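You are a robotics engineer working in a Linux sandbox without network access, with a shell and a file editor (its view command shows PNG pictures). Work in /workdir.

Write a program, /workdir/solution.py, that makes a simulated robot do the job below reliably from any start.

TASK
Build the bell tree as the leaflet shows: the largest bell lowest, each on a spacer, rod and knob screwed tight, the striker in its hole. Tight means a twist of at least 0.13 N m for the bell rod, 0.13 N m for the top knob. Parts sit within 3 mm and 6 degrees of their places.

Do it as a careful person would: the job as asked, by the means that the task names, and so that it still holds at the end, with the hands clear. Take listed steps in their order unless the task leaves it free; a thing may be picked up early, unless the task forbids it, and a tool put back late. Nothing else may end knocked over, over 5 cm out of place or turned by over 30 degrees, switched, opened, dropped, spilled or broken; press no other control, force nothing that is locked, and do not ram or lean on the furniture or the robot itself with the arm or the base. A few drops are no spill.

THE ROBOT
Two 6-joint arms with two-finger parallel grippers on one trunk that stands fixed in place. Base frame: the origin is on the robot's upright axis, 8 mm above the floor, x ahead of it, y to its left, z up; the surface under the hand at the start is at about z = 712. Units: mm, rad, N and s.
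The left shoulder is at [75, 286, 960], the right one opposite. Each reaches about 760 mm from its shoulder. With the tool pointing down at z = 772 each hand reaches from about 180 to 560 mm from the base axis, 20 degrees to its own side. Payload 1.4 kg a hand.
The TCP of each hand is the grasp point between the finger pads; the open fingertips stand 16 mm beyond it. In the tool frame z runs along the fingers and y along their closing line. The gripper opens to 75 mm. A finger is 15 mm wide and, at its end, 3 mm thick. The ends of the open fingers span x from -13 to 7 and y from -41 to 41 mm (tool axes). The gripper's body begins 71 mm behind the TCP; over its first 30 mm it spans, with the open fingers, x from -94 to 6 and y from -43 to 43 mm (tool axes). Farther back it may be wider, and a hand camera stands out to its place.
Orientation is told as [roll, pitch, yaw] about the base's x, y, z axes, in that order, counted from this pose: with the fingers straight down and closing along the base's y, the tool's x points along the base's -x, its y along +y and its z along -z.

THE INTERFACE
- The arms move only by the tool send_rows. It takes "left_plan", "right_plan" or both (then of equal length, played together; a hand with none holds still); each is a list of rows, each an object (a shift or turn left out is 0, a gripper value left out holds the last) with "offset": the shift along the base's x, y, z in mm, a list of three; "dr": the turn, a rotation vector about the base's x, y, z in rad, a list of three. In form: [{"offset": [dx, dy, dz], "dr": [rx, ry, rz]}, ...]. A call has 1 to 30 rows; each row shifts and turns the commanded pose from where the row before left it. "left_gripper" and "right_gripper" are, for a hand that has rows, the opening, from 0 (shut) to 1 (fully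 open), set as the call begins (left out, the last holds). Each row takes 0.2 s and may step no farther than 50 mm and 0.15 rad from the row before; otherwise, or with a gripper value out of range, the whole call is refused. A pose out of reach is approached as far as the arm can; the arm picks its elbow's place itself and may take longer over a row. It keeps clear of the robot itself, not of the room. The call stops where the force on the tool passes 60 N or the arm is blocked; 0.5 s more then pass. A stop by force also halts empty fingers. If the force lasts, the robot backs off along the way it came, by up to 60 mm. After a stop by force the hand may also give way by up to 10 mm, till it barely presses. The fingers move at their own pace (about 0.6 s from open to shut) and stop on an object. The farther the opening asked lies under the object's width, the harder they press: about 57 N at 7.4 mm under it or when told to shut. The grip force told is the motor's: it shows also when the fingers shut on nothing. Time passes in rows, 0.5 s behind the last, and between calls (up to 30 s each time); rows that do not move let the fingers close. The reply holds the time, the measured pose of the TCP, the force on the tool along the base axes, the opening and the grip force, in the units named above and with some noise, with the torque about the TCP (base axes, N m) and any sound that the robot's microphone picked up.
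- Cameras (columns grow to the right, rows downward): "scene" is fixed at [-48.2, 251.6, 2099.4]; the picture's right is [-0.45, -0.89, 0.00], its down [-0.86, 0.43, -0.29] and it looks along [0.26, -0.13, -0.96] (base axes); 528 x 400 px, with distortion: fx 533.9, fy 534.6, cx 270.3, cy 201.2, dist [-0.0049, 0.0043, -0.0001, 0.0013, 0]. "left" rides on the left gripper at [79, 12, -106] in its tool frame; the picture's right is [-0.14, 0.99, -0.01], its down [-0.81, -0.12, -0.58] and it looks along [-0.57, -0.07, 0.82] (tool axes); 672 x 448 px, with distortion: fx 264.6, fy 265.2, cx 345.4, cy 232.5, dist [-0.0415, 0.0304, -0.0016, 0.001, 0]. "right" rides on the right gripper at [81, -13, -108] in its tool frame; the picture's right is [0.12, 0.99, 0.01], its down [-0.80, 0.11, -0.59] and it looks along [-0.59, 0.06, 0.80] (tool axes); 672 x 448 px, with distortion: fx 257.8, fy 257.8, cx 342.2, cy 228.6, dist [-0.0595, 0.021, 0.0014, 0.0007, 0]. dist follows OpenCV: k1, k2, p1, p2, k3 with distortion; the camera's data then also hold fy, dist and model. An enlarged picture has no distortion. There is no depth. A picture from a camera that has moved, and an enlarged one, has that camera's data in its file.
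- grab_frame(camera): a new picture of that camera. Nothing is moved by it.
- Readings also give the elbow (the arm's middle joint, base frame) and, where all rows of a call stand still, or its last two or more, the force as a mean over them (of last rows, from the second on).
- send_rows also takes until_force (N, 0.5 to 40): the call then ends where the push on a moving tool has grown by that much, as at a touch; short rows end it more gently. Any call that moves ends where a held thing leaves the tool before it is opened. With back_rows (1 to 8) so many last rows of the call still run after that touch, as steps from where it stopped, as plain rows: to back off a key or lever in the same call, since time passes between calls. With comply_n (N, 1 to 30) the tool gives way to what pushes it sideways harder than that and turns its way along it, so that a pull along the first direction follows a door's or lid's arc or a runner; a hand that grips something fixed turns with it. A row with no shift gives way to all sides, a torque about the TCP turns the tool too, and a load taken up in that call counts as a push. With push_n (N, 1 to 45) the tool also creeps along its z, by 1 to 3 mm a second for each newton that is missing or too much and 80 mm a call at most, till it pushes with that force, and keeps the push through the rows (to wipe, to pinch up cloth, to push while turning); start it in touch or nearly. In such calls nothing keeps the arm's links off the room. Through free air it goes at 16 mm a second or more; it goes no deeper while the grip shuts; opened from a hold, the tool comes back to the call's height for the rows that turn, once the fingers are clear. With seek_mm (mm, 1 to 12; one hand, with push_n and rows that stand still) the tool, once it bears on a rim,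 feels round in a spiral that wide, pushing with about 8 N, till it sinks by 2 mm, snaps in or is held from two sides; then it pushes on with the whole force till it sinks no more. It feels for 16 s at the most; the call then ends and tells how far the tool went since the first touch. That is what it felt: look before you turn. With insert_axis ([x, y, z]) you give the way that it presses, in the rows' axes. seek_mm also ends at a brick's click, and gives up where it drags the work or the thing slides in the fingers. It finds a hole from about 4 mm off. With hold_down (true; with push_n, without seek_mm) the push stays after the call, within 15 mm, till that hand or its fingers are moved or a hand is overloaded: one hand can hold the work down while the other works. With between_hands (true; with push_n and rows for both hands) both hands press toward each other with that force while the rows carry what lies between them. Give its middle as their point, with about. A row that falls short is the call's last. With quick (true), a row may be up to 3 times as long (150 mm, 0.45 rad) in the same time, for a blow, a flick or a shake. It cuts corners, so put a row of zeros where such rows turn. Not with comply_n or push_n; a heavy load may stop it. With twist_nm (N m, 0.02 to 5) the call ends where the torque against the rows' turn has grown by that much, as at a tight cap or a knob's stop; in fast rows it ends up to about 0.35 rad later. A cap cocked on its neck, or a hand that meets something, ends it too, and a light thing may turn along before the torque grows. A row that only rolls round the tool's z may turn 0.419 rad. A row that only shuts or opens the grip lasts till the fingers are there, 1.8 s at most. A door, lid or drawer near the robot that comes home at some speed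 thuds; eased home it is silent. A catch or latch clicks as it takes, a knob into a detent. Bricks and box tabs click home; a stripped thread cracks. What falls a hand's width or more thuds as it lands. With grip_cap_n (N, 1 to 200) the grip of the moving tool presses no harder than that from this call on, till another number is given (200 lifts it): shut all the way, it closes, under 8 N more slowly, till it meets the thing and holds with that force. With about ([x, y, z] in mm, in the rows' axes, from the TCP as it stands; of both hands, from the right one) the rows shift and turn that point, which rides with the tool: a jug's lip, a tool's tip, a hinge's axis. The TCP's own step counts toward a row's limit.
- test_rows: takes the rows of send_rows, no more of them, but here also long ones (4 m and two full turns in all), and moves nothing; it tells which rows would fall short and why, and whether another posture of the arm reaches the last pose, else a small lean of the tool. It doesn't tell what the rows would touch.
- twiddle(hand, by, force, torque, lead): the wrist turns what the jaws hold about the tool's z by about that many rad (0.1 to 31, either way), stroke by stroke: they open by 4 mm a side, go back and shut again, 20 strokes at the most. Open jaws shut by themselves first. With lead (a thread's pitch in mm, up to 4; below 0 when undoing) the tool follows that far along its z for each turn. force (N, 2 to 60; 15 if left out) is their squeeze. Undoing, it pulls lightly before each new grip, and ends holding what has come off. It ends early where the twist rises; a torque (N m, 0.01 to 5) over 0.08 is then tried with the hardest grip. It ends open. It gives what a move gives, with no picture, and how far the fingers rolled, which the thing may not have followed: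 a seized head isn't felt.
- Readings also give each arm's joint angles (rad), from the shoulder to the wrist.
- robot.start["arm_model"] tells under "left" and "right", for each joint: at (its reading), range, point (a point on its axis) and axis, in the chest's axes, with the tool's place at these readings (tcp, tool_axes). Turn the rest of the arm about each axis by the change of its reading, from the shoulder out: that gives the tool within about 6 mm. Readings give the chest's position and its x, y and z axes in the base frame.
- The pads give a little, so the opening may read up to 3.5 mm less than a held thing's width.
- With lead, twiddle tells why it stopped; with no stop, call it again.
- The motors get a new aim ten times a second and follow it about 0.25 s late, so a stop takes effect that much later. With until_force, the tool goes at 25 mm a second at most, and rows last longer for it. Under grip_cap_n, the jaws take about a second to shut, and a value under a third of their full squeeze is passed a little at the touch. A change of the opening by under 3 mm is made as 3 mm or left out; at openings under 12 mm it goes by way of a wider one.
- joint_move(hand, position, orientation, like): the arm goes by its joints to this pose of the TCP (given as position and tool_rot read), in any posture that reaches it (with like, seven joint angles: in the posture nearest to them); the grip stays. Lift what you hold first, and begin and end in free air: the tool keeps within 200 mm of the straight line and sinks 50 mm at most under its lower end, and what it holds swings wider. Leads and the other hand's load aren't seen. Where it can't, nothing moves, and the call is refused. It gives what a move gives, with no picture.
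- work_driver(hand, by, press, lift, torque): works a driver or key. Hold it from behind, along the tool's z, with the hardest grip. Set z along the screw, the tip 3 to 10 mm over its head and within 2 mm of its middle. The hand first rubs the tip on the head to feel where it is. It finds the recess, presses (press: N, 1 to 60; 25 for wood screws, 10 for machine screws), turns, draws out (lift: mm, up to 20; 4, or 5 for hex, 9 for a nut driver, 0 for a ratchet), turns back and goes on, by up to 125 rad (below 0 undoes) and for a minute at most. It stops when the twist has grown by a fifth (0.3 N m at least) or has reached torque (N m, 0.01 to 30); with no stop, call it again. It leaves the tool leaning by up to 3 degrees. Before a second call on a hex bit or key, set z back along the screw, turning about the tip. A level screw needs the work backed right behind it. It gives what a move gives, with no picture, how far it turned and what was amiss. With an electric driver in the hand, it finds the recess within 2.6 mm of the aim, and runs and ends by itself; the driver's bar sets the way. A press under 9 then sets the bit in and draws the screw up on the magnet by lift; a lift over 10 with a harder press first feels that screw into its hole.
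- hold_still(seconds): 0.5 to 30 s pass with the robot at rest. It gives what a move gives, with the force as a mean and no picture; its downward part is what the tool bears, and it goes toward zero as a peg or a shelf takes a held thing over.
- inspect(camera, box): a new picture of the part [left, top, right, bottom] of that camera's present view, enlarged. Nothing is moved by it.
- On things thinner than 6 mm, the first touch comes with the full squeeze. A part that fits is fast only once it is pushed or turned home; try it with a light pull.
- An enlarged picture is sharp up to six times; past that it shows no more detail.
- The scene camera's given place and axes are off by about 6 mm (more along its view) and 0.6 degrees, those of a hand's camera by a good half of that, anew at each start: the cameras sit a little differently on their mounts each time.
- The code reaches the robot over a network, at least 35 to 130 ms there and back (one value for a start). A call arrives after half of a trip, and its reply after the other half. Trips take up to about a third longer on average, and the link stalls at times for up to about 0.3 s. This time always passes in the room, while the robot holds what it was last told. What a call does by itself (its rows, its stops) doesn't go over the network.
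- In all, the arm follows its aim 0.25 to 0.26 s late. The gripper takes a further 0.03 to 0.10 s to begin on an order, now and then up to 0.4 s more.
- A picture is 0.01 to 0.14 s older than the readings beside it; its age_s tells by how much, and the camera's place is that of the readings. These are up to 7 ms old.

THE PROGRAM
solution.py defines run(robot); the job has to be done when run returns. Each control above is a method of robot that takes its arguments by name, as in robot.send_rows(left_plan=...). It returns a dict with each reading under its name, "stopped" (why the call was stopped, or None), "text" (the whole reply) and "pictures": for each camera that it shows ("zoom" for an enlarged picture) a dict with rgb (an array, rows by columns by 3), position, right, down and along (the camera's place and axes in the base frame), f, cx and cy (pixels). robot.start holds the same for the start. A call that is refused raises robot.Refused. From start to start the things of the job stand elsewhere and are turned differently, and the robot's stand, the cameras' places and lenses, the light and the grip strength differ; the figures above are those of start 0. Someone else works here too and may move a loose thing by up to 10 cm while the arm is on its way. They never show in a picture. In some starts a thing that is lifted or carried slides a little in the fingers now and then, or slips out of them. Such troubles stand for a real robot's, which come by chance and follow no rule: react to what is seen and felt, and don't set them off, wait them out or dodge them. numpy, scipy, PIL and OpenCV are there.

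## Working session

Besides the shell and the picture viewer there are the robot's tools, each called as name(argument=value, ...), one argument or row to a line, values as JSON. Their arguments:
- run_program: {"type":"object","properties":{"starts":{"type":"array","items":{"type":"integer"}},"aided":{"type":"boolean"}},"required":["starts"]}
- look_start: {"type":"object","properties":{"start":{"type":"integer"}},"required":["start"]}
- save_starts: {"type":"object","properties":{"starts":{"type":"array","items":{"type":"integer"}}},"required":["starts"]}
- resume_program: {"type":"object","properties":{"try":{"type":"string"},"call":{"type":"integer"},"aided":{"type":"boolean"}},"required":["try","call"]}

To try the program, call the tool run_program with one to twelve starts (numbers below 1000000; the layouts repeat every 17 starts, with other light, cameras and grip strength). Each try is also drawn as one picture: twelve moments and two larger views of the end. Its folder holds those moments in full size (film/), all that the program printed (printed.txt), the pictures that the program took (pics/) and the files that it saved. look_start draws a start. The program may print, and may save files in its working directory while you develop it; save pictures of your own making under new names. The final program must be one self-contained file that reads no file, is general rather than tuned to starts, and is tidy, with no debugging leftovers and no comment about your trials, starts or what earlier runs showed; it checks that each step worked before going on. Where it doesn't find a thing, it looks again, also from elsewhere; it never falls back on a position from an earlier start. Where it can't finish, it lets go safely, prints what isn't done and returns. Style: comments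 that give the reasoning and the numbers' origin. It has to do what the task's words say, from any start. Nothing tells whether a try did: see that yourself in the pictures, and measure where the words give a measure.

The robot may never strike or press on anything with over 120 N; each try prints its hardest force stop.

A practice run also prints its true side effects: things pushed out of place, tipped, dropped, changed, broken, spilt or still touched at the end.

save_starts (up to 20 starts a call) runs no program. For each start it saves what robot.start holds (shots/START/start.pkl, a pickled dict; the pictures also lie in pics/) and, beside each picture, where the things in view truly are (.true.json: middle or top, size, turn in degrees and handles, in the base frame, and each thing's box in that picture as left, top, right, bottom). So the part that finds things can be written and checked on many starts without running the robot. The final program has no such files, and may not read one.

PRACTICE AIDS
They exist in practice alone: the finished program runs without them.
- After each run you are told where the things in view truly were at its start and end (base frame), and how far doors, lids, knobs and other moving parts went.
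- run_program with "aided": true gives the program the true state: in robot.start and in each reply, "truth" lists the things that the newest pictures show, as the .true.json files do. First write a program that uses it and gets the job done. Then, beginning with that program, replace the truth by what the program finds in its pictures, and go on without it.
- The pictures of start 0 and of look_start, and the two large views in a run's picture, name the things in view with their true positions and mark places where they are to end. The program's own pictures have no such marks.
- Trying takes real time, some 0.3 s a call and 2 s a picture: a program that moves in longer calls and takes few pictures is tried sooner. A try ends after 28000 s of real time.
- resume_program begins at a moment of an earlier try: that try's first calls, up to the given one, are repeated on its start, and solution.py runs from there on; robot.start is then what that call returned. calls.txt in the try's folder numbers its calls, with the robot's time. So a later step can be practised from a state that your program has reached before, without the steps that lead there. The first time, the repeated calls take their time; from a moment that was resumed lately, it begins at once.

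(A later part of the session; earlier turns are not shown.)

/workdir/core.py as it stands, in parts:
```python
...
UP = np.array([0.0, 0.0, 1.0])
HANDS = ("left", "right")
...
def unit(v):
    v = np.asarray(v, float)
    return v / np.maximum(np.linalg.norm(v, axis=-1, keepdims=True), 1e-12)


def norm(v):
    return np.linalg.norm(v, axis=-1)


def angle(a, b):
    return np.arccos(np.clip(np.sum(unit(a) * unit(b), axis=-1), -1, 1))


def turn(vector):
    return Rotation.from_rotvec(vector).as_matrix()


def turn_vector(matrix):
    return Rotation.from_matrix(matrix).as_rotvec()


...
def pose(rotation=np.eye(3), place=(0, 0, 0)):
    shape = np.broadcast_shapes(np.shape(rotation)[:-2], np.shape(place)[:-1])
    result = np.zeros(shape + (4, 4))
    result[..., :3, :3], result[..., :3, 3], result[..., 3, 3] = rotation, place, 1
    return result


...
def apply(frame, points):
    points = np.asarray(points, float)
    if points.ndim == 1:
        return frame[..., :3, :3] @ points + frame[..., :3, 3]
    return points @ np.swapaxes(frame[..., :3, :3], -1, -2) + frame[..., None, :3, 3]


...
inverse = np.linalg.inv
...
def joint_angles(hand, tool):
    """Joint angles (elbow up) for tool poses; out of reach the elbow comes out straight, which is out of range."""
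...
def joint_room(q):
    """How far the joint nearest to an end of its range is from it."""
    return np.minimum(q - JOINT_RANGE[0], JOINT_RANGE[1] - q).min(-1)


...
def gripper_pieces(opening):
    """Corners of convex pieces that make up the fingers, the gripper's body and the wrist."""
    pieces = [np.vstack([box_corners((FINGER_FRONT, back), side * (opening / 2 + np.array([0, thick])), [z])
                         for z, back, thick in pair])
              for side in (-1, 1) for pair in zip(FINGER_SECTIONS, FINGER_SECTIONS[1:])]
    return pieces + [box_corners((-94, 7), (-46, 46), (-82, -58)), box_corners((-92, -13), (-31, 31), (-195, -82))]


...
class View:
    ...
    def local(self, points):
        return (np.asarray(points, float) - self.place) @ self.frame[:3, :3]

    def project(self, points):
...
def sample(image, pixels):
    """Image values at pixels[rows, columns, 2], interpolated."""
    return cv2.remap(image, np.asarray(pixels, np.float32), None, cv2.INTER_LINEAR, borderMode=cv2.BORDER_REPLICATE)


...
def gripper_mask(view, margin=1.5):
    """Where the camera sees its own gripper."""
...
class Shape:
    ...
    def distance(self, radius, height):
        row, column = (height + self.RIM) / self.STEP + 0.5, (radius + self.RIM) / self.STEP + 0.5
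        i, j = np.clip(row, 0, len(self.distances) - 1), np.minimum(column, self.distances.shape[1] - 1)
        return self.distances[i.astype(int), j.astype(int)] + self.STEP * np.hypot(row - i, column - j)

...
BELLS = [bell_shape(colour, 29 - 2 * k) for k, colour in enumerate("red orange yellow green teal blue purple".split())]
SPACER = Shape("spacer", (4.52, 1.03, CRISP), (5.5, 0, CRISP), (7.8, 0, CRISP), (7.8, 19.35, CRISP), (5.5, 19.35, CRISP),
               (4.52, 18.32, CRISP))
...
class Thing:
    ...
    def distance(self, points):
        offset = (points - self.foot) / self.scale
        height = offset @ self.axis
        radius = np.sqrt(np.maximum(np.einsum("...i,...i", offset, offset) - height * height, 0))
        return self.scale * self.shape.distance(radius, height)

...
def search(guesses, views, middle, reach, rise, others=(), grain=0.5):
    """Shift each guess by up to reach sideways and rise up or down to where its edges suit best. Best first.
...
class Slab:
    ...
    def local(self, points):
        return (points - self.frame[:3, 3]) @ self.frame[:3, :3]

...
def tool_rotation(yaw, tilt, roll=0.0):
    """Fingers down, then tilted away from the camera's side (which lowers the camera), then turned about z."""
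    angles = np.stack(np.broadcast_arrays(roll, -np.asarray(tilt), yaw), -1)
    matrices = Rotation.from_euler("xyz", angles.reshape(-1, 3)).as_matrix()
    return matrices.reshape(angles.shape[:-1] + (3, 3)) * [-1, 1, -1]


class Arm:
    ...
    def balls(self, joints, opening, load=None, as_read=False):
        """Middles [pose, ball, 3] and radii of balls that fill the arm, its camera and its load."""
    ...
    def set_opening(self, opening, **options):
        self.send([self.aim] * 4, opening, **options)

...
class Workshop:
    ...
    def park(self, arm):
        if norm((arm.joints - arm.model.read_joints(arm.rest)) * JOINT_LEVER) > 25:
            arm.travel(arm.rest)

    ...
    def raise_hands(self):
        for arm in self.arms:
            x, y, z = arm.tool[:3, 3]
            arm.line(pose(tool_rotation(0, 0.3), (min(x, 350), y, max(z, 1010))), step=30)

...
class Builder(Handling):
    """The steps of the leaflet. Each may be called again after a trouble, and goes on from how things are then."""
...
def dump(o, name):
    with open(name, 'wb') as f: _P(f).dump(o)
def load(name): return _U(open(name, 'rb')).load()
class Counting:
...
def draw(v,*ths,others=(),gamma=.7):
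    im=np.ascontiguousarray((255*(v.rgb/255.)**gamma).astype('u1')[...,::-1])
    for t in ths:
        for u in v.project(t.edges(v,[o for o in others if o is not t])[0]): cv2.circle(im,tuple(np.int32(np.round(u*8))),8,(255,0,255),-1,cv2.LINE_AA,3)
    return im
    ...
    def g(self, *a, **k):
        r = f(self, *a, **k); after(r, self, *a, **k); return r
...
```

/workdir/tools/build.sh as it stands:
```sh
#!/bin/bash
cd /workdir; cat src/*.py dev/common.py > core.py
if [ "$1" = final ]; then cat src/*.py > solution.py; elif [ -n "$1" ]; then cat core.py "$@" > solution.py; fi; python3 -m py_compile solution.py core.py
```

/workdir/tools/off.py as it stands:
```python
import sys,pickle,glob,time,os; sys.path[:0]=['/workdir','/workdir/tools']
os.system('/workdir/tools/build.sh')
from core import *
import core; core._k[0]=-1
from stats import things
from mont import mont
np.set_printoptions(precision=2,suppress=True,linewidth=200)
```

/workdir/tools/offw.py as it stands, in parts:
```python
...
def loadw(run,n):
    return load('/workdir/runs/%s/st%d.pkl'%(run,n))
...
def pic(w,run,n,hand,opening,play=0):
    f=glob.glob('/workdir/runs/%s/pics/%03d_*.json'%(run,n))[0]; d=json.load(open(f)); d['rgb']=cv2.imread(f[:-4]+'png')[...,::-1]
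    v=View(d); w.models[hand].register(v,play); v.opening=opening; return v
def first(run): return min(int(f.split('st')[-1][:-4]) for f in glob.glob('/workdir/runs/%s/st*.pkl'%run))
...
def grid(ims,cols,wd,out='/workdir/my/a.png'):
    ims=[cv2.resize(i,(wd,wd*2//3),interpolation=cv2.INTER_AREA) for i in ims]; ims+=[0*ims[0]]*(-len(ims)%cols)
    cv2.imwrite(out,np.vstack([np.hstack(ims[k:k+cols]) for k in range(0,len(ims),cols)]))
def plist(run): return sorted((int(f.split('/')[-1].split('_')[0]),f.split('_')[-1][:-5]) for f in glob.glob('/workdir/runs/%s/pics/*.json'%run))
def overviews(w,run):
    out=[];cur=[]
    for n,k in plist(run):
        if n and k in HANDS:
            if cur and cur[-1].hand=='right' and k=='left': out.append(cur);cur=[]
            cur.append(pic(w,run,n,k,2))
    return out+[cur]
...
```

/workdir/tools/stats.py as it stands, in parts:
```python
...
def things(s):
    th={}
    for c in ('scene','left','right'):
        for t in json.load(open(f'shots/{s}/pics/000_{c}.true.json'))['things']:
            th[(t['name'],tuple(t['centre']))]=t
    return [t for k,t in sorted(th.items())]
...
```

View /workdir/my/a.png

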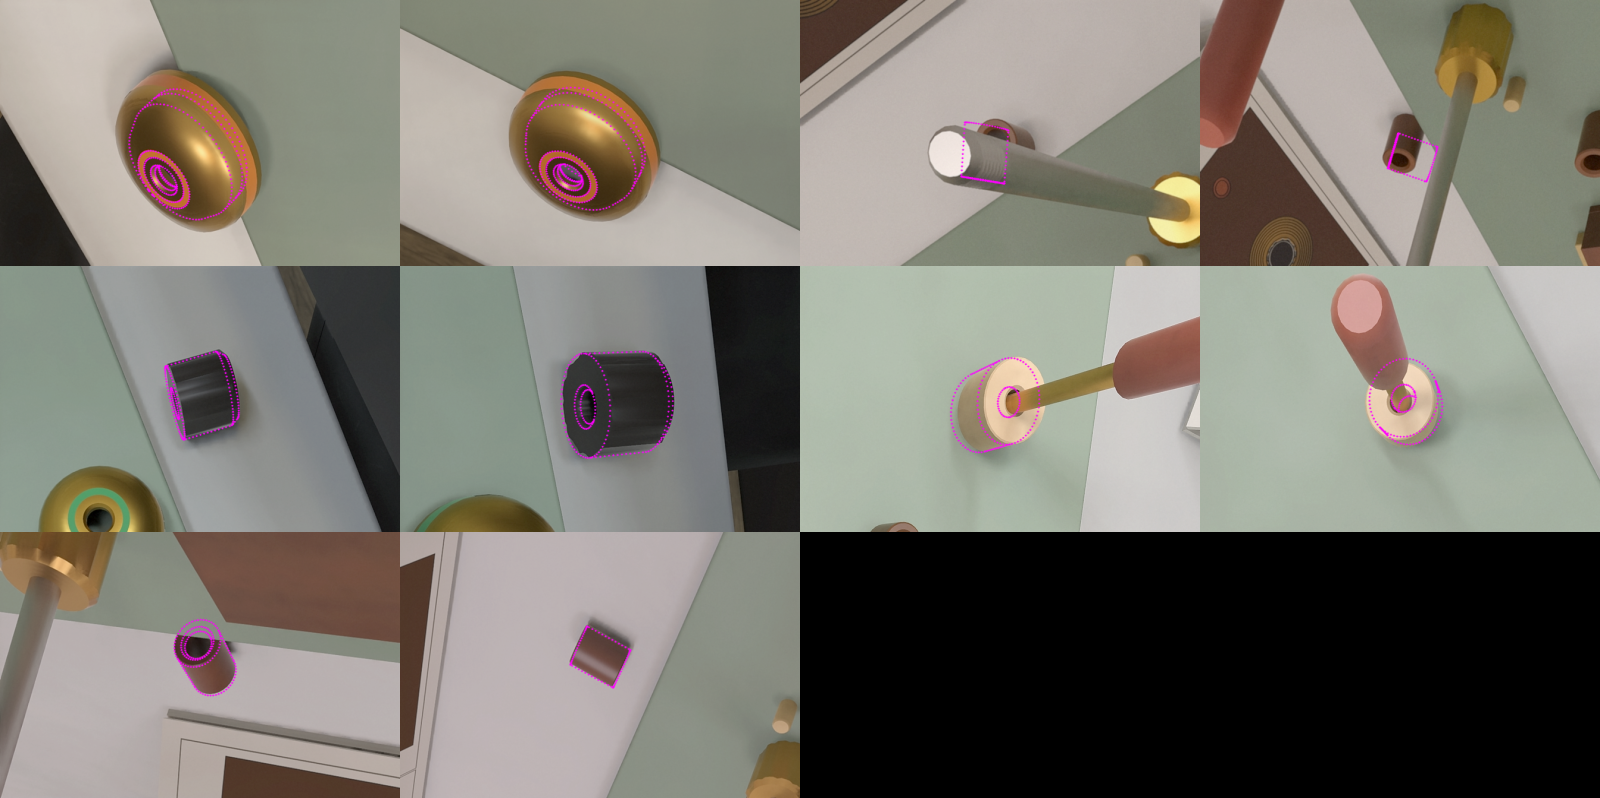

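```bash
cd /workdir && cat tools/stats.py | head -12; cat > tools/t1.py <<'EOF'
from offw import *
for L in range(17):
    out=[]
    for t in things(L) if not isinstance(things(L),dict) else things(L).values():
        if t.get('tilt',0)>3 and 'leaf' not in t['name'] or t['centre'][0]<215 or 'board' in t['name']: out.append('%s %s t%d'%(t['name'].split()[0][:4],np.int32(t['centre'][:2]).tolist(),t.get('tilt',0)))
    print(L,'; '.join(out))
EOF
cd tools; python3 t1.py
```

```text
import pickle, json, numpy as np, glob, collections
def things(s):
    th={}
    for c in ('scene','left','right'):
        for t in json.load(open(f'shots/{s}/pics/000_{c}.true.json'))['things']:
            th[(t['name'],tuple(t['centre']))]=t
    return [t for k,t in sorted(th.items())]
if __name__=='__main__':
    S=sorted(int(p.split('/')[-1]) for p in glob.glob('shots/*'))
    for s in (0,17,34,51,3,20,37):
        d=pickle.load(open(f'shots/{s}/start.pkl','rb')); p=d['pictures']['scene']
        print(s,p['position'],p['f'],d['left_position'],'; '.join(f"{t['name'].replace(' banded bell','').replace('wooden ','')} {[int(x) for x in t['centre']]}"+(f" t{t['tilt']}" if t['tilt'] else '') for t in things(s)[:10]))Traceback (most recent call last):
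  File "/workdir/tools/t1.py", line 4, in <module>
    for t in things(L) if not isinstance(things(L),dict) else things(L).values():
                                         ~~~~~~^^^
  File "/workdir/tools/stats.py", line 5, in things
    for t in json.load(open(f'shots/{s}/pics/000_{c}.true.json'))['things']:
                       ~~~~^^^^^^^^^^^^^^^^^^^^^^^^^^^^^^^^^^^^^
FileNotFoundError: [Errno 2] No such file or directory: 'shots/0/pics/000_scene.true.json'
```

```bash
cd /workdir && python3 tools/t1.py
```

```text
0 blue [385, 422] t26
1 blue [273, 538] t27; gree [202, 248] t0
2 oran [232, 127] t26
3 purp [579, 160] t26; red [389, 445] t25; wood [562, -171] t90; yell [573, 430] t21
4 wood [550, -134] t90
5 oran [230, 325] t25
6 red [259, 221] t21
7 yell [499, 466] t17
8 yell [570, 504] t20
9 gree [271, 113] t26; teal [530, 409] t25
10 gree [187, 331] t26
11 
12 gree [192, 284] t28
13 gree [414, 400] t23; teal [593, -56] t21; yell [528, 398] t21
14 blue [360, 551] t30
15 oran [384, 465] t16; teal [551, 466] t21
16 blue [234, 236] t28
```

```bash
cd /workdir && cat > dev/e10.py <<'EOF'
def run(robot):
    w=Builder(robot); w.raise_hands(); res=[]; first=True
    for arm in w.arms: w.park(arm)
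    for arm in w.arms:
        arm.set_opening(56)
        for y in (330,130):
          for yaw,tilt,roll in ((0,-30,0),(0,-15,0),(0,-40,0),(40,-30,0),(-40,-30,0),(90,0,0),(-90,0,0),(90,30,0),(-90,30,0),(70,-25,0),(-70,-25,0),(90,0,35),(-90,0,-35)):
            R=tool_rotation(*np.radians([yaw,tilt,roll])); aims=[pose(R,(330,arm.side*y,900)),pose(R,(270,arm.side*y,738))]+[pose(R,(x,arm.side*y,738)) for x in 266-4*np.arange(28)]
            rows=[{"offset": (b[:3, 3] - a[:3, 3]).tolist(), "dr": turn_vector(b[:3, :3] @ a[:3, :3].T).tolist()} for a,b in zip([arm.aim]+aims,aims)]
            try: t=robot.test_rows(**{arm.hand+'_plan':rows})['text']
            except robot.Refused as e: t=str(e)
            res.append((arm.hand,y,yaw,tilt,roll,aims,t))
    dump((w,res),'res.pkl'); print(' '*2500)
EOF
tools/build.sh dev/e10.py
```

```text
(no output)
```

run_program(
  starts=[10],
  aided=true,
)

```text
start 10: the program ran to its end; ended at 14 s after 58 calls; force stops 0; side effects: none; picture: runs/036_start10/film.png
truly, at the start (base frame, mm): wooden spacer middle [222.0, -92.0, 745.0], turned -146.0 degrees; red banded bell middle [356.0, 527.0, 731.0], turned 179.0 degrees; wooden spacer middle [345.0, -221.0, 745.0], turned -72.0 degrees; orange banded bell middle [230.0, 126.0, 744.0], turned 5.0 degrees; wooden spacer middle [516.0, -18.0, 745.0], turned 49.0 degrees; yellow banded bell middle [544.0, 425.0, 731.0], turned 167.0 degrees; wooden spacer middle [432.0, -219.0, 745.0], turned -40.0 degrees; green banded bell middle [187.0, 331.0, 740.0], turned 82.0 degrees; wooden spacer middle [504.0, 22.0, 745.0], turned -125.0 degrees; teal banded bell middle [543.0, 133.0, 731.0], turned -4.0 degrees; wooden spacer middle [456.0, -149.0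, 745.0], turned -79.0 degrees; blue banded bell middle [327.0, 206.0, 744.0], turned 84.0 degrees; wooden spacer middle [276.0, -310.0, 745.0], turned -52.0 degrees; purple banded bell middle [537.0, 335.0, 731.0], turned 60.0 degrees; bell striker middle [486.0, -195.0, 802.0], turned -87.0 degrees; bell rod middle [477.0, -43.0, 832.0], turned -150.0 degrees
truly, at the end (base frame, mm): wooden spacer middle [222.0, -92.0, 745.0], turned -146.0 degrees; red banded bell middle [356.0, 527.0, 731.0], turned 179.0 degrees; wooden spacer middle [345.0, -221.0, 745.0], turned -72.0 degrees; orange banded bell middle [230.0, 126.0, 744.0], turned 5.0 degrees; wooden spacer middle [516.0, -18.0, 745.0], turned 49.0 degrees; yellow banded bell middle [544.0, 425.0, 731.0], turned 167.0 degrees; wooden spacer middle [432.0, -219.0, 745.0], turned -40.0 degrees; green banded bell middle [187.0, 331.0, 740.0], turned 82.0 degrees; wooden spacer middle [504.0, 22.0, 745.0], turned -125.0 degrees; teal banded bell middle [543.0, 133.0, 731.0], turned -4.0 degrees; wooden spacer middle [456.0, -149.0, 745.0], turned -79.0 degrees; blue banded bell middle [327.0, 206.0, 744.0], turned 84.0 degrees; wooden spacer middle [276.0, -310.0, 745.0], turned -52.0 degrees; purple banded bell middle [537.0, 335.0, 731.0], turned 60.0 degrees; bell striker middle [486.0, -195.0, 802.0], turned -87.0 degrees; bell rod middle [477.0, -43.0, 832.0], turned -150.0 degrees
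```

```bash
cd /workdir && cat > tools/t1.py <<'EOF'
from offw import *
w,res=load('runs/036_start10/res.pkl')
print(res[0][-1][:900]); print(res[5][-1][:900])
EOF
python3 tools/t1.py
```

```text
every row is in reach
left hand would fall short: row 16, 17, 18, 19, 20, 21, 22, 23, 24, 25, 26, 27, 28, 29, 30 (row 16: the arm would meet the robot's body; short by 4.0 mm and 0.0 rad; no clear posture reaches the last pose from here)
```

```bash
cd /workdir && cat > tools/t1.py <<'EOF'
from offw import *
import re
w,res=load('runs/036_start10/res.pkl')
for h,y,yaw,tilt,roll,aims,t in res:
    arm=w.arms[HANDS.index(h)]; m=re.search(r'short: row (\d+)',t); k=int(m.group(1))-1 if m else 29
    q=joint_angles(h,aims[k]); mid,r=arm.balls(q[None],56,None,True); g=w.room.beam.distance(mid[0])-r; i=g.argmin()
    print(h[0],y,yaw,tilt,roll,'x',aims[k][0,3],'ok' if not m else re.search(r'\(row \d+: ([^;]*;[^;]*)',t).group(1)[-48:],'gap %.1f ball %d r%d'%(g[i],i,r[i]),mid[0,i].round(),'room %.2f'%joint_room(q))
EOF
python3 tools/t1.py
```

```text
l 330 0 -30 0 x 158.0 ok gap -29.7 ball 127 r20 [137. 337. 883.] room 0.64
l 330 0 -15 0 x 166.0 et the robot's body; short by 3.0 mm and 0.0 rad gap -40.0 ball 127 r20 [108. 337. 873.] room 0.43
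l 330 0 -40 0 x 330.0 at the shoulder); short by 40.0 mm and 0.349 rad gap 155.0 ball 0 r1 [317. 300. 892.] room -0.18
l 330 40 -30 0 x 170.0 et the robot's body; short by 7.0 mm and 0.0 rad gap -29.7 ball 127 r20 [150. 322. 883.] room 0.67
l 330 -40 -30 0 x 174.0 et the robot's body; short by 4.0 mm and 0.0 rad gap -17.6 ball 127 r20 [162. 348. 883.] room 0.59
l 330 90 0 0 x 214.0 et the robot's body; short by 4.0 mm and 0.0 rad gap 4.4 ball 100 r14 [178. 412. 808.] room 0.26
l 330 -90 0 0 x 214.0 et the robot's body; short by 3.0 mm and 0.0 rad gap 4.4 ball 116 r14 [178. 324. 808.] room 0.20
l 330 90 30 0 x 214.0 et the robot's body; short by 4.0 mm and 0.0 rad gap 4.0 ball 100 r14 [178. 366. 840.] room 0.22
l 330 -90 30 0 x 214.0 et the robot's body; short by 5.0 mm and 0.0 rad gap 4.0 ball 96 r14 [178. 294. 840.] room -0.02
l 330 70 -25 0 x 202.0 et the robot's body; short by 4.0 mm and 0.0 rad gap 4.5 ball 127 r20 [185. 301. 881.] room 0.60
l 330 -70 -25 0 x 202.0 et the robot's body; short by 5.0 mm and 0.0 rad gap 10.0 ball 116 r14 [180. 285. 799.] room 0.45
l 330 90 0 35 x 330.0 at the shoulder); short by 30.0 mm and 0.262 rad gap 136.4 ball 48 r1 [297. 325. 905.] room -0.09
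l 330 -90 0 -35 x 330.0 at the shoulder); short by 30.0 mm and 0.489 rad gap 136.4 ball 0 r1 [297. 335. 905.] room -0.08
l 130 0 -30 0 x 330.0 at the shoulder); short by 24.0 mm and 0.087 rad gap 156.5 ball 0 r1 [318. 100. 890.] room -0.08
l 130 0 -15 0 x 158.0 ok gap -40.0 ball 127 r20 [100. 137. 873.] room 0.65
l 130 0 -40 0 x 330.0 at the shoulder); short by 83.0 mm and 0.367 rad gap 155.0 ball 0 r1 [317. 100. 892.] room -0.27
l 130 40 -30 0 x 170.0 et the robot's body; short by 7.0 mm and 0.0 rad gap -29.7 ball 127 r20 [150. 122. 883.] room 0.56
l 130 -40 -30 0 x 330.0 at the shoulder); short by 47.0 mm and 0.262 rad gap 140.3 ball 0 r1 [302. 115. 890.] room -0.17
l 130 90 0 0 x 270.0 s at the shoulder); short by 65.0 mm and 0.0 rad gap 60.1 ball 100 r14 [234. 212. 808.] room -0.05
l 130 -90 0 0 x 214.0 et the robot's body; short by 3.0 mm and 0.0 rad gap 4.4 ball 101 r14 [178.  67. 808.] room 0.65
l 130 90 30 0 x 330.0 at the shoulder); short by 43.0 mm and 0.157 rad gap 131.1 ball 79 r8 [294. 112. 934.] room -0.26
l 130 -90 30 0 x 214.0 et the robot's body; short by 3.0 mm and 0.0 rad gap 4.0 ball 101 r14 [178. 110. 830.] room 0.27
l 130 70 -25 0 x 202.0 et the robot's body; short by 4.0 mm and 0.0 rad gap 4.5 ball 127 r20 [185. 101. 881.] room 0.35
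l 130 -70 -25 0 x 202.0 et the robot's body; short by 5.0 mm and 0.0 rad gap 10.0 ball 116 r14 [180.  85. 799.] room 0.73
l 130 90 0 35 x 330.0 t the shoulder); short by 103.0 mm and 0.489 rad gap 136.4 ball 48 r1 [297. 125. 905.] room -0.11
l 130 -90 0 -35 x 330.0 at the shoulder); short by 46.0 mm and 0.384 rad gap 136.4 ball 0 r1 [297. 135. 905.] room -0.18
r 330 0 -30 0 x 158.0 ok gap -34.6 ball 127 r20 [ 143. -344.  878.] room 0.64
r 330 0 -15 0 x 166.0 et the robot's body; short by 4.0 mm and 0.0 rad gap -43.2 ball 127 r20 [ 115. -344.  870.] room 0.43
r 330 0 -40 0 x 330.0 at the shoulder); short by 40.0 mm and 0.349 rad gap 155.0 ball 0 r1 [ 317. -360.  892.] room -0.18
r 330 40 -30 0 x 174.0 et the robot's body; short by 5.0 mm and 0.0 rad gap -8.0 ball 127 r20 [ 172. -351.  878.] room 0.59
r 330 -40 -30 0 x 174.0 et the robot's body; short by 3.0 mm and 0.0 rad gap -26.6 ball 127 r20 [ 153. -332.  878.] room 0.69
r 330 90 0 0 x 214.0 et the robot's body; short by 4.0 mm and 0.0 rad gap 4.4 ball 120 r14 [ 178. -324.  808.] room 0.20
r 330 -90 0 0 x 214.0 et the robot's body; short by 4.0 mm and 0.0 rad gap 4.4 ball 96 r14 [ 178. -412.  808.] room 0.26
r 330 90 30 0 x 214.0 is at the shoulder); short by 5.0 mm and 0.0 rad gap 4.0 ball 100 r14 [ 178. -294.  840.] room -0.02
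r 330 -90 30 0 x 214.0 et the robot's body; short by 4.0 mm and 0.0 rad gap 4.0 ball 96 r14 [ 178. -366.  840.] room 0.22
r 330 70 -25 0 x 202.0 et the robot's body; short by 6.0 mm and 0.0 rad gap 10.0 ball 120 r14 [ 180. -285.  799.] room 0.45
r 330 -70 -25 0 x 202.0 et the robot's body; short by 4.0 mm and 0.0 rad gap -0.8 ball 127 r20 [ 179. -310.  877.] room 0.60
r 330 90 0 35 x 330.0 at the shoulder); short by 30.0 mm and 0.489 rad gap 136.4 ball 48 r1 [ 297. -335.  905.] room -0.08
r 330 -90 0 -35 x 330.0 at the shoulder); short by 30.0 mm and 0.262 rad gap 136.4 ball 0 r1 [ 297. -325.  905.] room -0.09
r 130 0 -30 0 x 330.0 at the shoulder); short by 22.0 mm and 0.087 rad gap 156.5 ball 0 r1 [ 318. -160.  890.] room -0.08
r 130 0 -15 0 x 158.0 ok gap -43.2 ball 127 r20 [ 107. -144.  870.] room 0.65
r 130 0 -40 0 x 330.0 at the shoulder); short by 82.0 mm and 0.367 rad gap 155.0 ball 0 r1 [ 317. -160.  892.] room -0.27
r 130 40 -30 0 x 330.0 at the shoulder); short by 47.0 mm and 0.262 rad gap 140.3 ball 48 r1 [ 302. -115.  890.] room -0.17
r 130 -40 -30 0 x 174.0 et the robot's body; short by 3.0 mm and 0.0 rad gap -26.6 ball 127 r20 [ 153. -132.  878.] room 0.58
r 130 90 0 0 x 214.0 et the robot's body; short by 4.0 mm and 0.0 rad gap 4.4 ball 105 r14 [178. -67. 808.] room 0.65
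r 130 -90 0 0 x 270.0 s at the shoulder); short by 54.0 mm and 0.0 rad gap 60.1 ball 96 r14 [ 234. -212.  808.] room -0.05
r 130 90 30 0 x 214.0 et the robot's body; short by 4.0 mm and 0.0 rad gap 4.0 ball 105 r14 [ 178. -110.  830.] room 0.27
r 130 -90 30 0 x 330.0 at the shoulder); short by 46.0 mm and 0.157 rad gap 131.1 ball 31 r8 [ 294. -112.  934.] room -0.26
r 130 70 -25 0 x 202.0 et the robot's body; short by 6.0 mm and 0.0 rad gap 10.0 ball 120 r14 [180. -85. 799.] room 0.73
r 130 -70 -25 0 x 202.0 et the robot's body; short by 4.0 mm and 0.0 rad gap -0.8 ball 127 r20 [ 179. -110.  877.] room 0.35
r 130 90 0 35 x 330.0 at the shoulder); short by 44.0 mm and 0.384 rad gap 136.4 ball 48 r1 [ 297. -135.  905.] room -0.18
r 130 -90 0 -35 x 330.0 t the shoulder); short by 103.0 mm and 0.489 rad gap 136.4 ball 0 r1 [ 297. -125.  905.] room -0.11
```

```bash
cd /workdir
cat > tools/t1.py <<'EOF'
from offw import *
ims=[]
for run in ('035_start85','035_start86','035_start87'):
    w=loadw(run,first(run)); vs=overviews(w,run)[0]
    for k in (0,4,9,20):
        v=vs[k]; im=draw(v,gamma=.55)
        for (x,z),c in (((160,893),(0,0,255)),((160,812),(0,255,255))):
            P=np.linspace((x,-425,z),(x,425,z),86); P=P[v.local(P)[:,2]>20]
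            for u in v.project(P): cv2.circle(im,tuple(np.int32(np.round(u*8))),10,c,-1,cv2.LINE_AA,3)
        ims.append(im)
grid(ims,4,480)
EOF
python3 tools/t1.py
```

```text
(no output)
```

View /workdir/my/a.png

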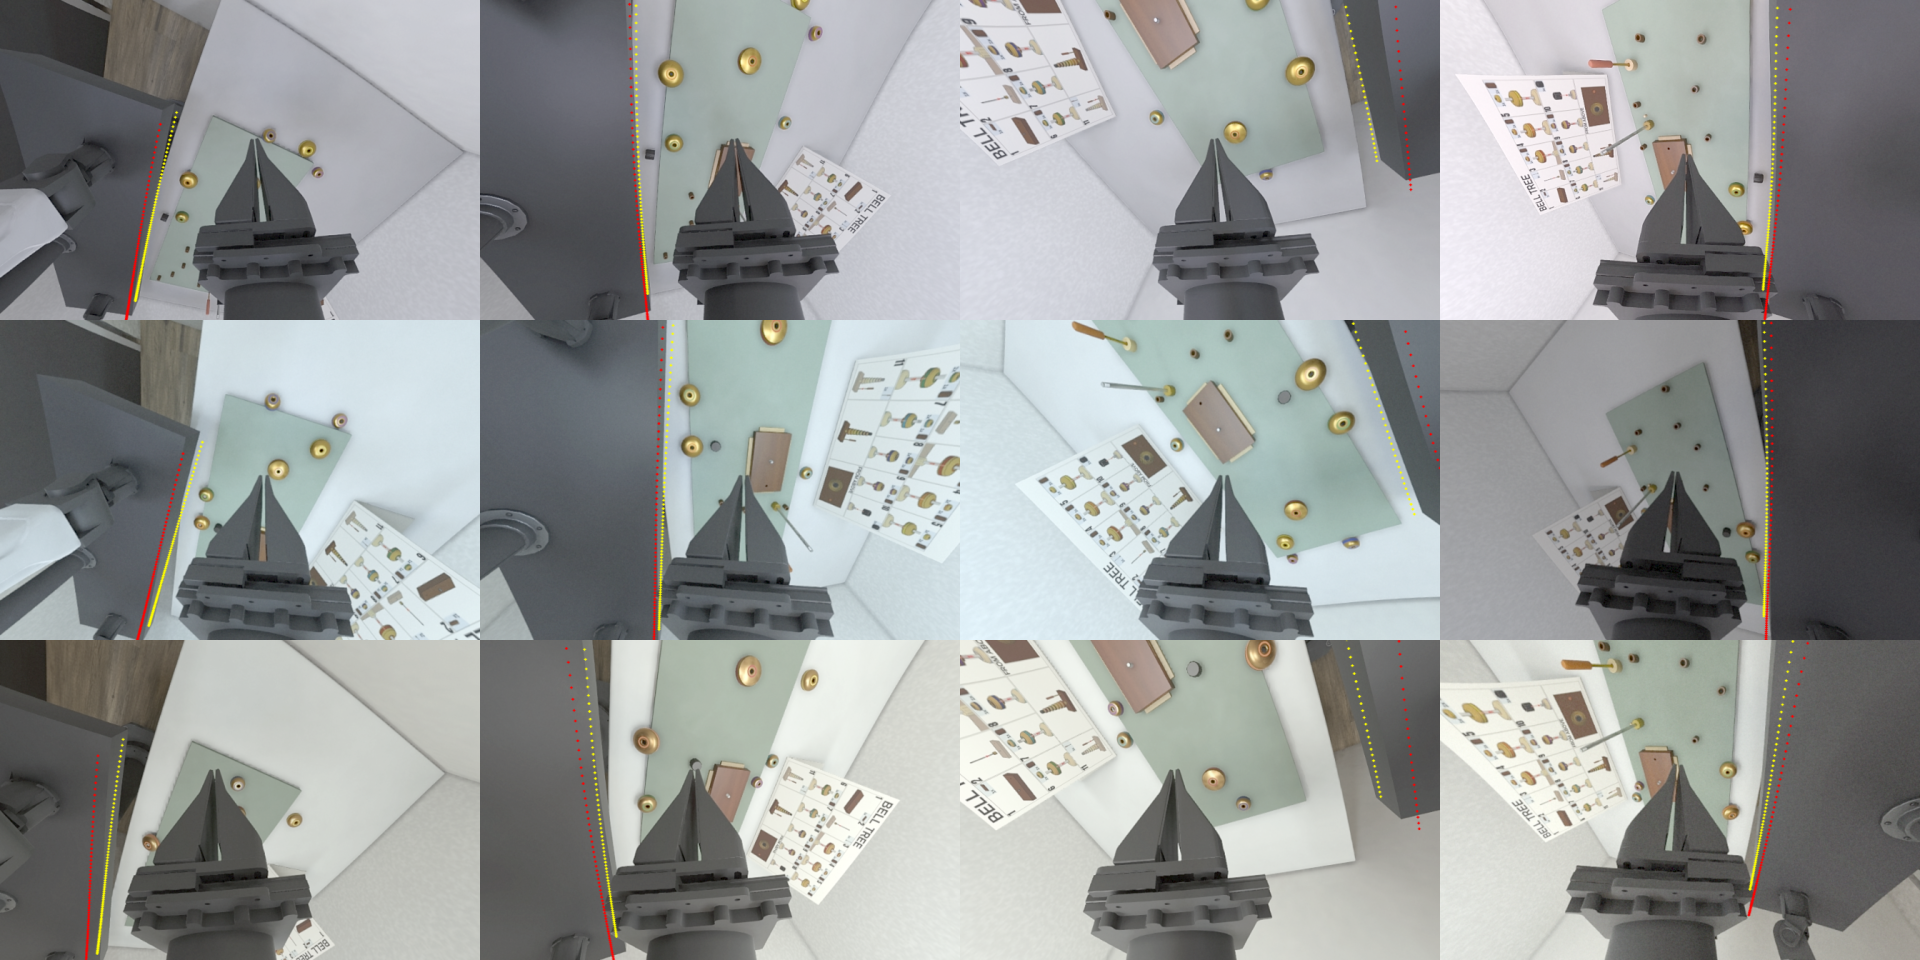

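```bash
cd /workdir && cat >> tools/offw.py <<'EOF'
def to_truth(w,start):
    A,B=[],[]
    for t in things(start%17):
        for th in w.room.things:
            if th.shape.name.split()[0] in t['name'] and th.shape in (SPACER,*BELLS) and norm((th.middle-t['centre'])[:2])<30: A.append(th.middle);B.append(t['centre'])
    A,B=np.array(A),np.array(B); a,b=A[:,0]+1j*A[:,1],B[:,0]+1j*B[:,1]; yaw=np.angle(np.sum((b-b.mean())*np.conj(a-a.mean())))
    R=turn(UP*yaw); return pose(R,(B.mean(0)-R@A.mean(0))*[1,1,0])
EOF
cat > tools/t1.py <<'EOF'
from offw import *
ims=[]
for run,dz in (('035_start85',730.8-725.5),('035_start86',726.4-723.5),('035_start87',0),('035_start90',741-735)):
    w=loadw(run,first(run)); vs=sum(overviews(w,run)[:2],[]); T=inverse(to_truth(w,int(run[-2:]))); print(T[:3,3],np.degrees(turn_vector(T[:3,:3])))
    X,Z=np.meshgrid(np.arange(120,200,1.),np.arange(920,780,-1.)); tot=0
    for v in vs:
        g=cv2.GaussianBlur(np.log(v.rgb.mean(2).astype('f4')+8),(0,0),.8); free=np.float32(~gripper_mask(v,3)); free[[0,-1]]=0; free[:,[0,-1]]=0
        gx,gy=cv2.Sobel(g,5,1,0)/8,cv2.Sobel(g,5,0,1)/8; s=0;n=0
        for y in np.arange(-400,400,12):
            P=apply(T,np.stack([X,0*X+y,Z+dz],-1)); u=v.project(P); nrm=unit(v.project(P+T[:3,1])-u)[...,::-1]*[1,-1]; f=sample(free,u)*(v.local(P)[...,2]>30)
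            s=s+f*np.tanh((sample(gx,u)*nrm[...,0]+sample(gy,u)*nrm[...,1])/.05); n=n+f
        tot=tot+np.abs(s)
    pk=np.argwhere((tot==cv2.dilate(tot,np.ones((15,15))))); print(run,[(X[i,j],Z[i,j],round(tot[i,j])) for i,j in sorted(pk,key=lambda p:-tot[tuple(p)])[:4]])
    ims.append(cv2.resize(np.uint8(255*tot/tot.max()),None,fx=3,fy=3))
cv2.imwrite('my/a.png',np.hstack(ims))
EOF
python3 tools/t1.py | sed 's/np.float64//g'
```

```text
[-2.56  0.7   0.  ] [0.   0.   1.37]
035_start85 [((163.0), (796.0), 1225), ((163.0), (865.0), 813), ((183.0), (911.0), 288), ((199.0), (781.0), 175)]
[-4.08  0.34  0.  ] [0.   0.   1.58]
035_start86 [((160.0), (793.0), 930), ((162.0), (861.0), 793), ((178.0), (790.0), 221), ((176.0), (781.0), 219)]
[11.67 -0.75  0.  ] [0.  0.  1.9]
035_start87 [((163.0), (861.0), 754), ((164.0), (797.0), 654), ((179.0), (781.0), 244), ((187.0), (799.0), 241)]
[-6.72  0.41  0.  ] [ 0.    0.   -0.24]
035_start90 [((161.0), (859.0), 744), ((162.0), (794.0), 675), ((189.0), (864.0), 269), ((180.0), (872.0), 230)]
```

View /workdir/my/a.png

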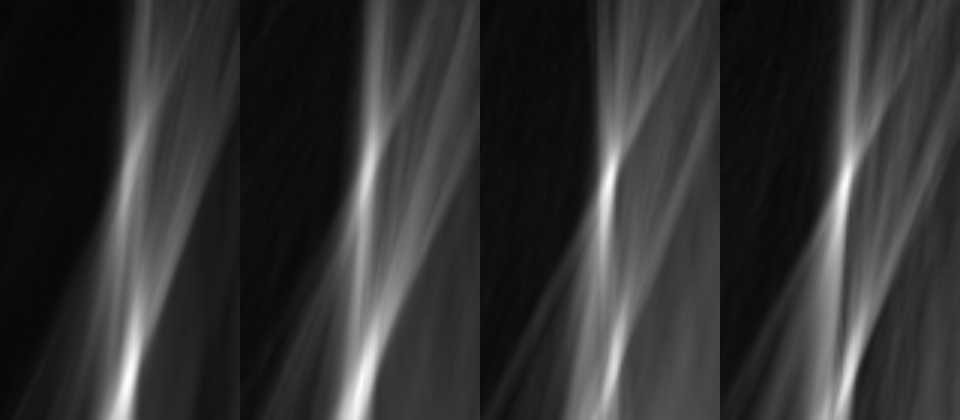

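```bash
cd /workdir
cat > tools/t1.py <<'EOF'
from offw import *
run='035_start90'; w=loadw(run,236); pl=[n for n,k in plist(run) if k=='zoom']
ref=cv2.imread('runs/%s/fit018.jpg'%run).astype(int)
n=min([n for n in pl if 280<n<330],key=lambda n:np.abs(cv2.imread('runs/%s/pics/%03d_zoom.png'%(run,n))-ref).mean()); 
v=pic(w,run,n,'right',30); u=pic(w,run,pl[pl.index(n)+1],'left',15); print(n)
im=cv2.resize(draw(v,gamma=.5),None,fx=2,fy=2)
for piece in gripper_pieces(15)[:10]:
    cv2.polylines(im,[cv2.convexHull(np.int32(2*v.project(apply(u.tool,piece))))],True,(0,0,255),1)
print(apply(inverse(u.tool),v.place))
cv2.imwrite('my/a.png',im)
EOF
python3 tools/t1.py | sed 's/np.float64//g'
```

```text
291
[ -51.44 -475.44 -173.7 ]
```

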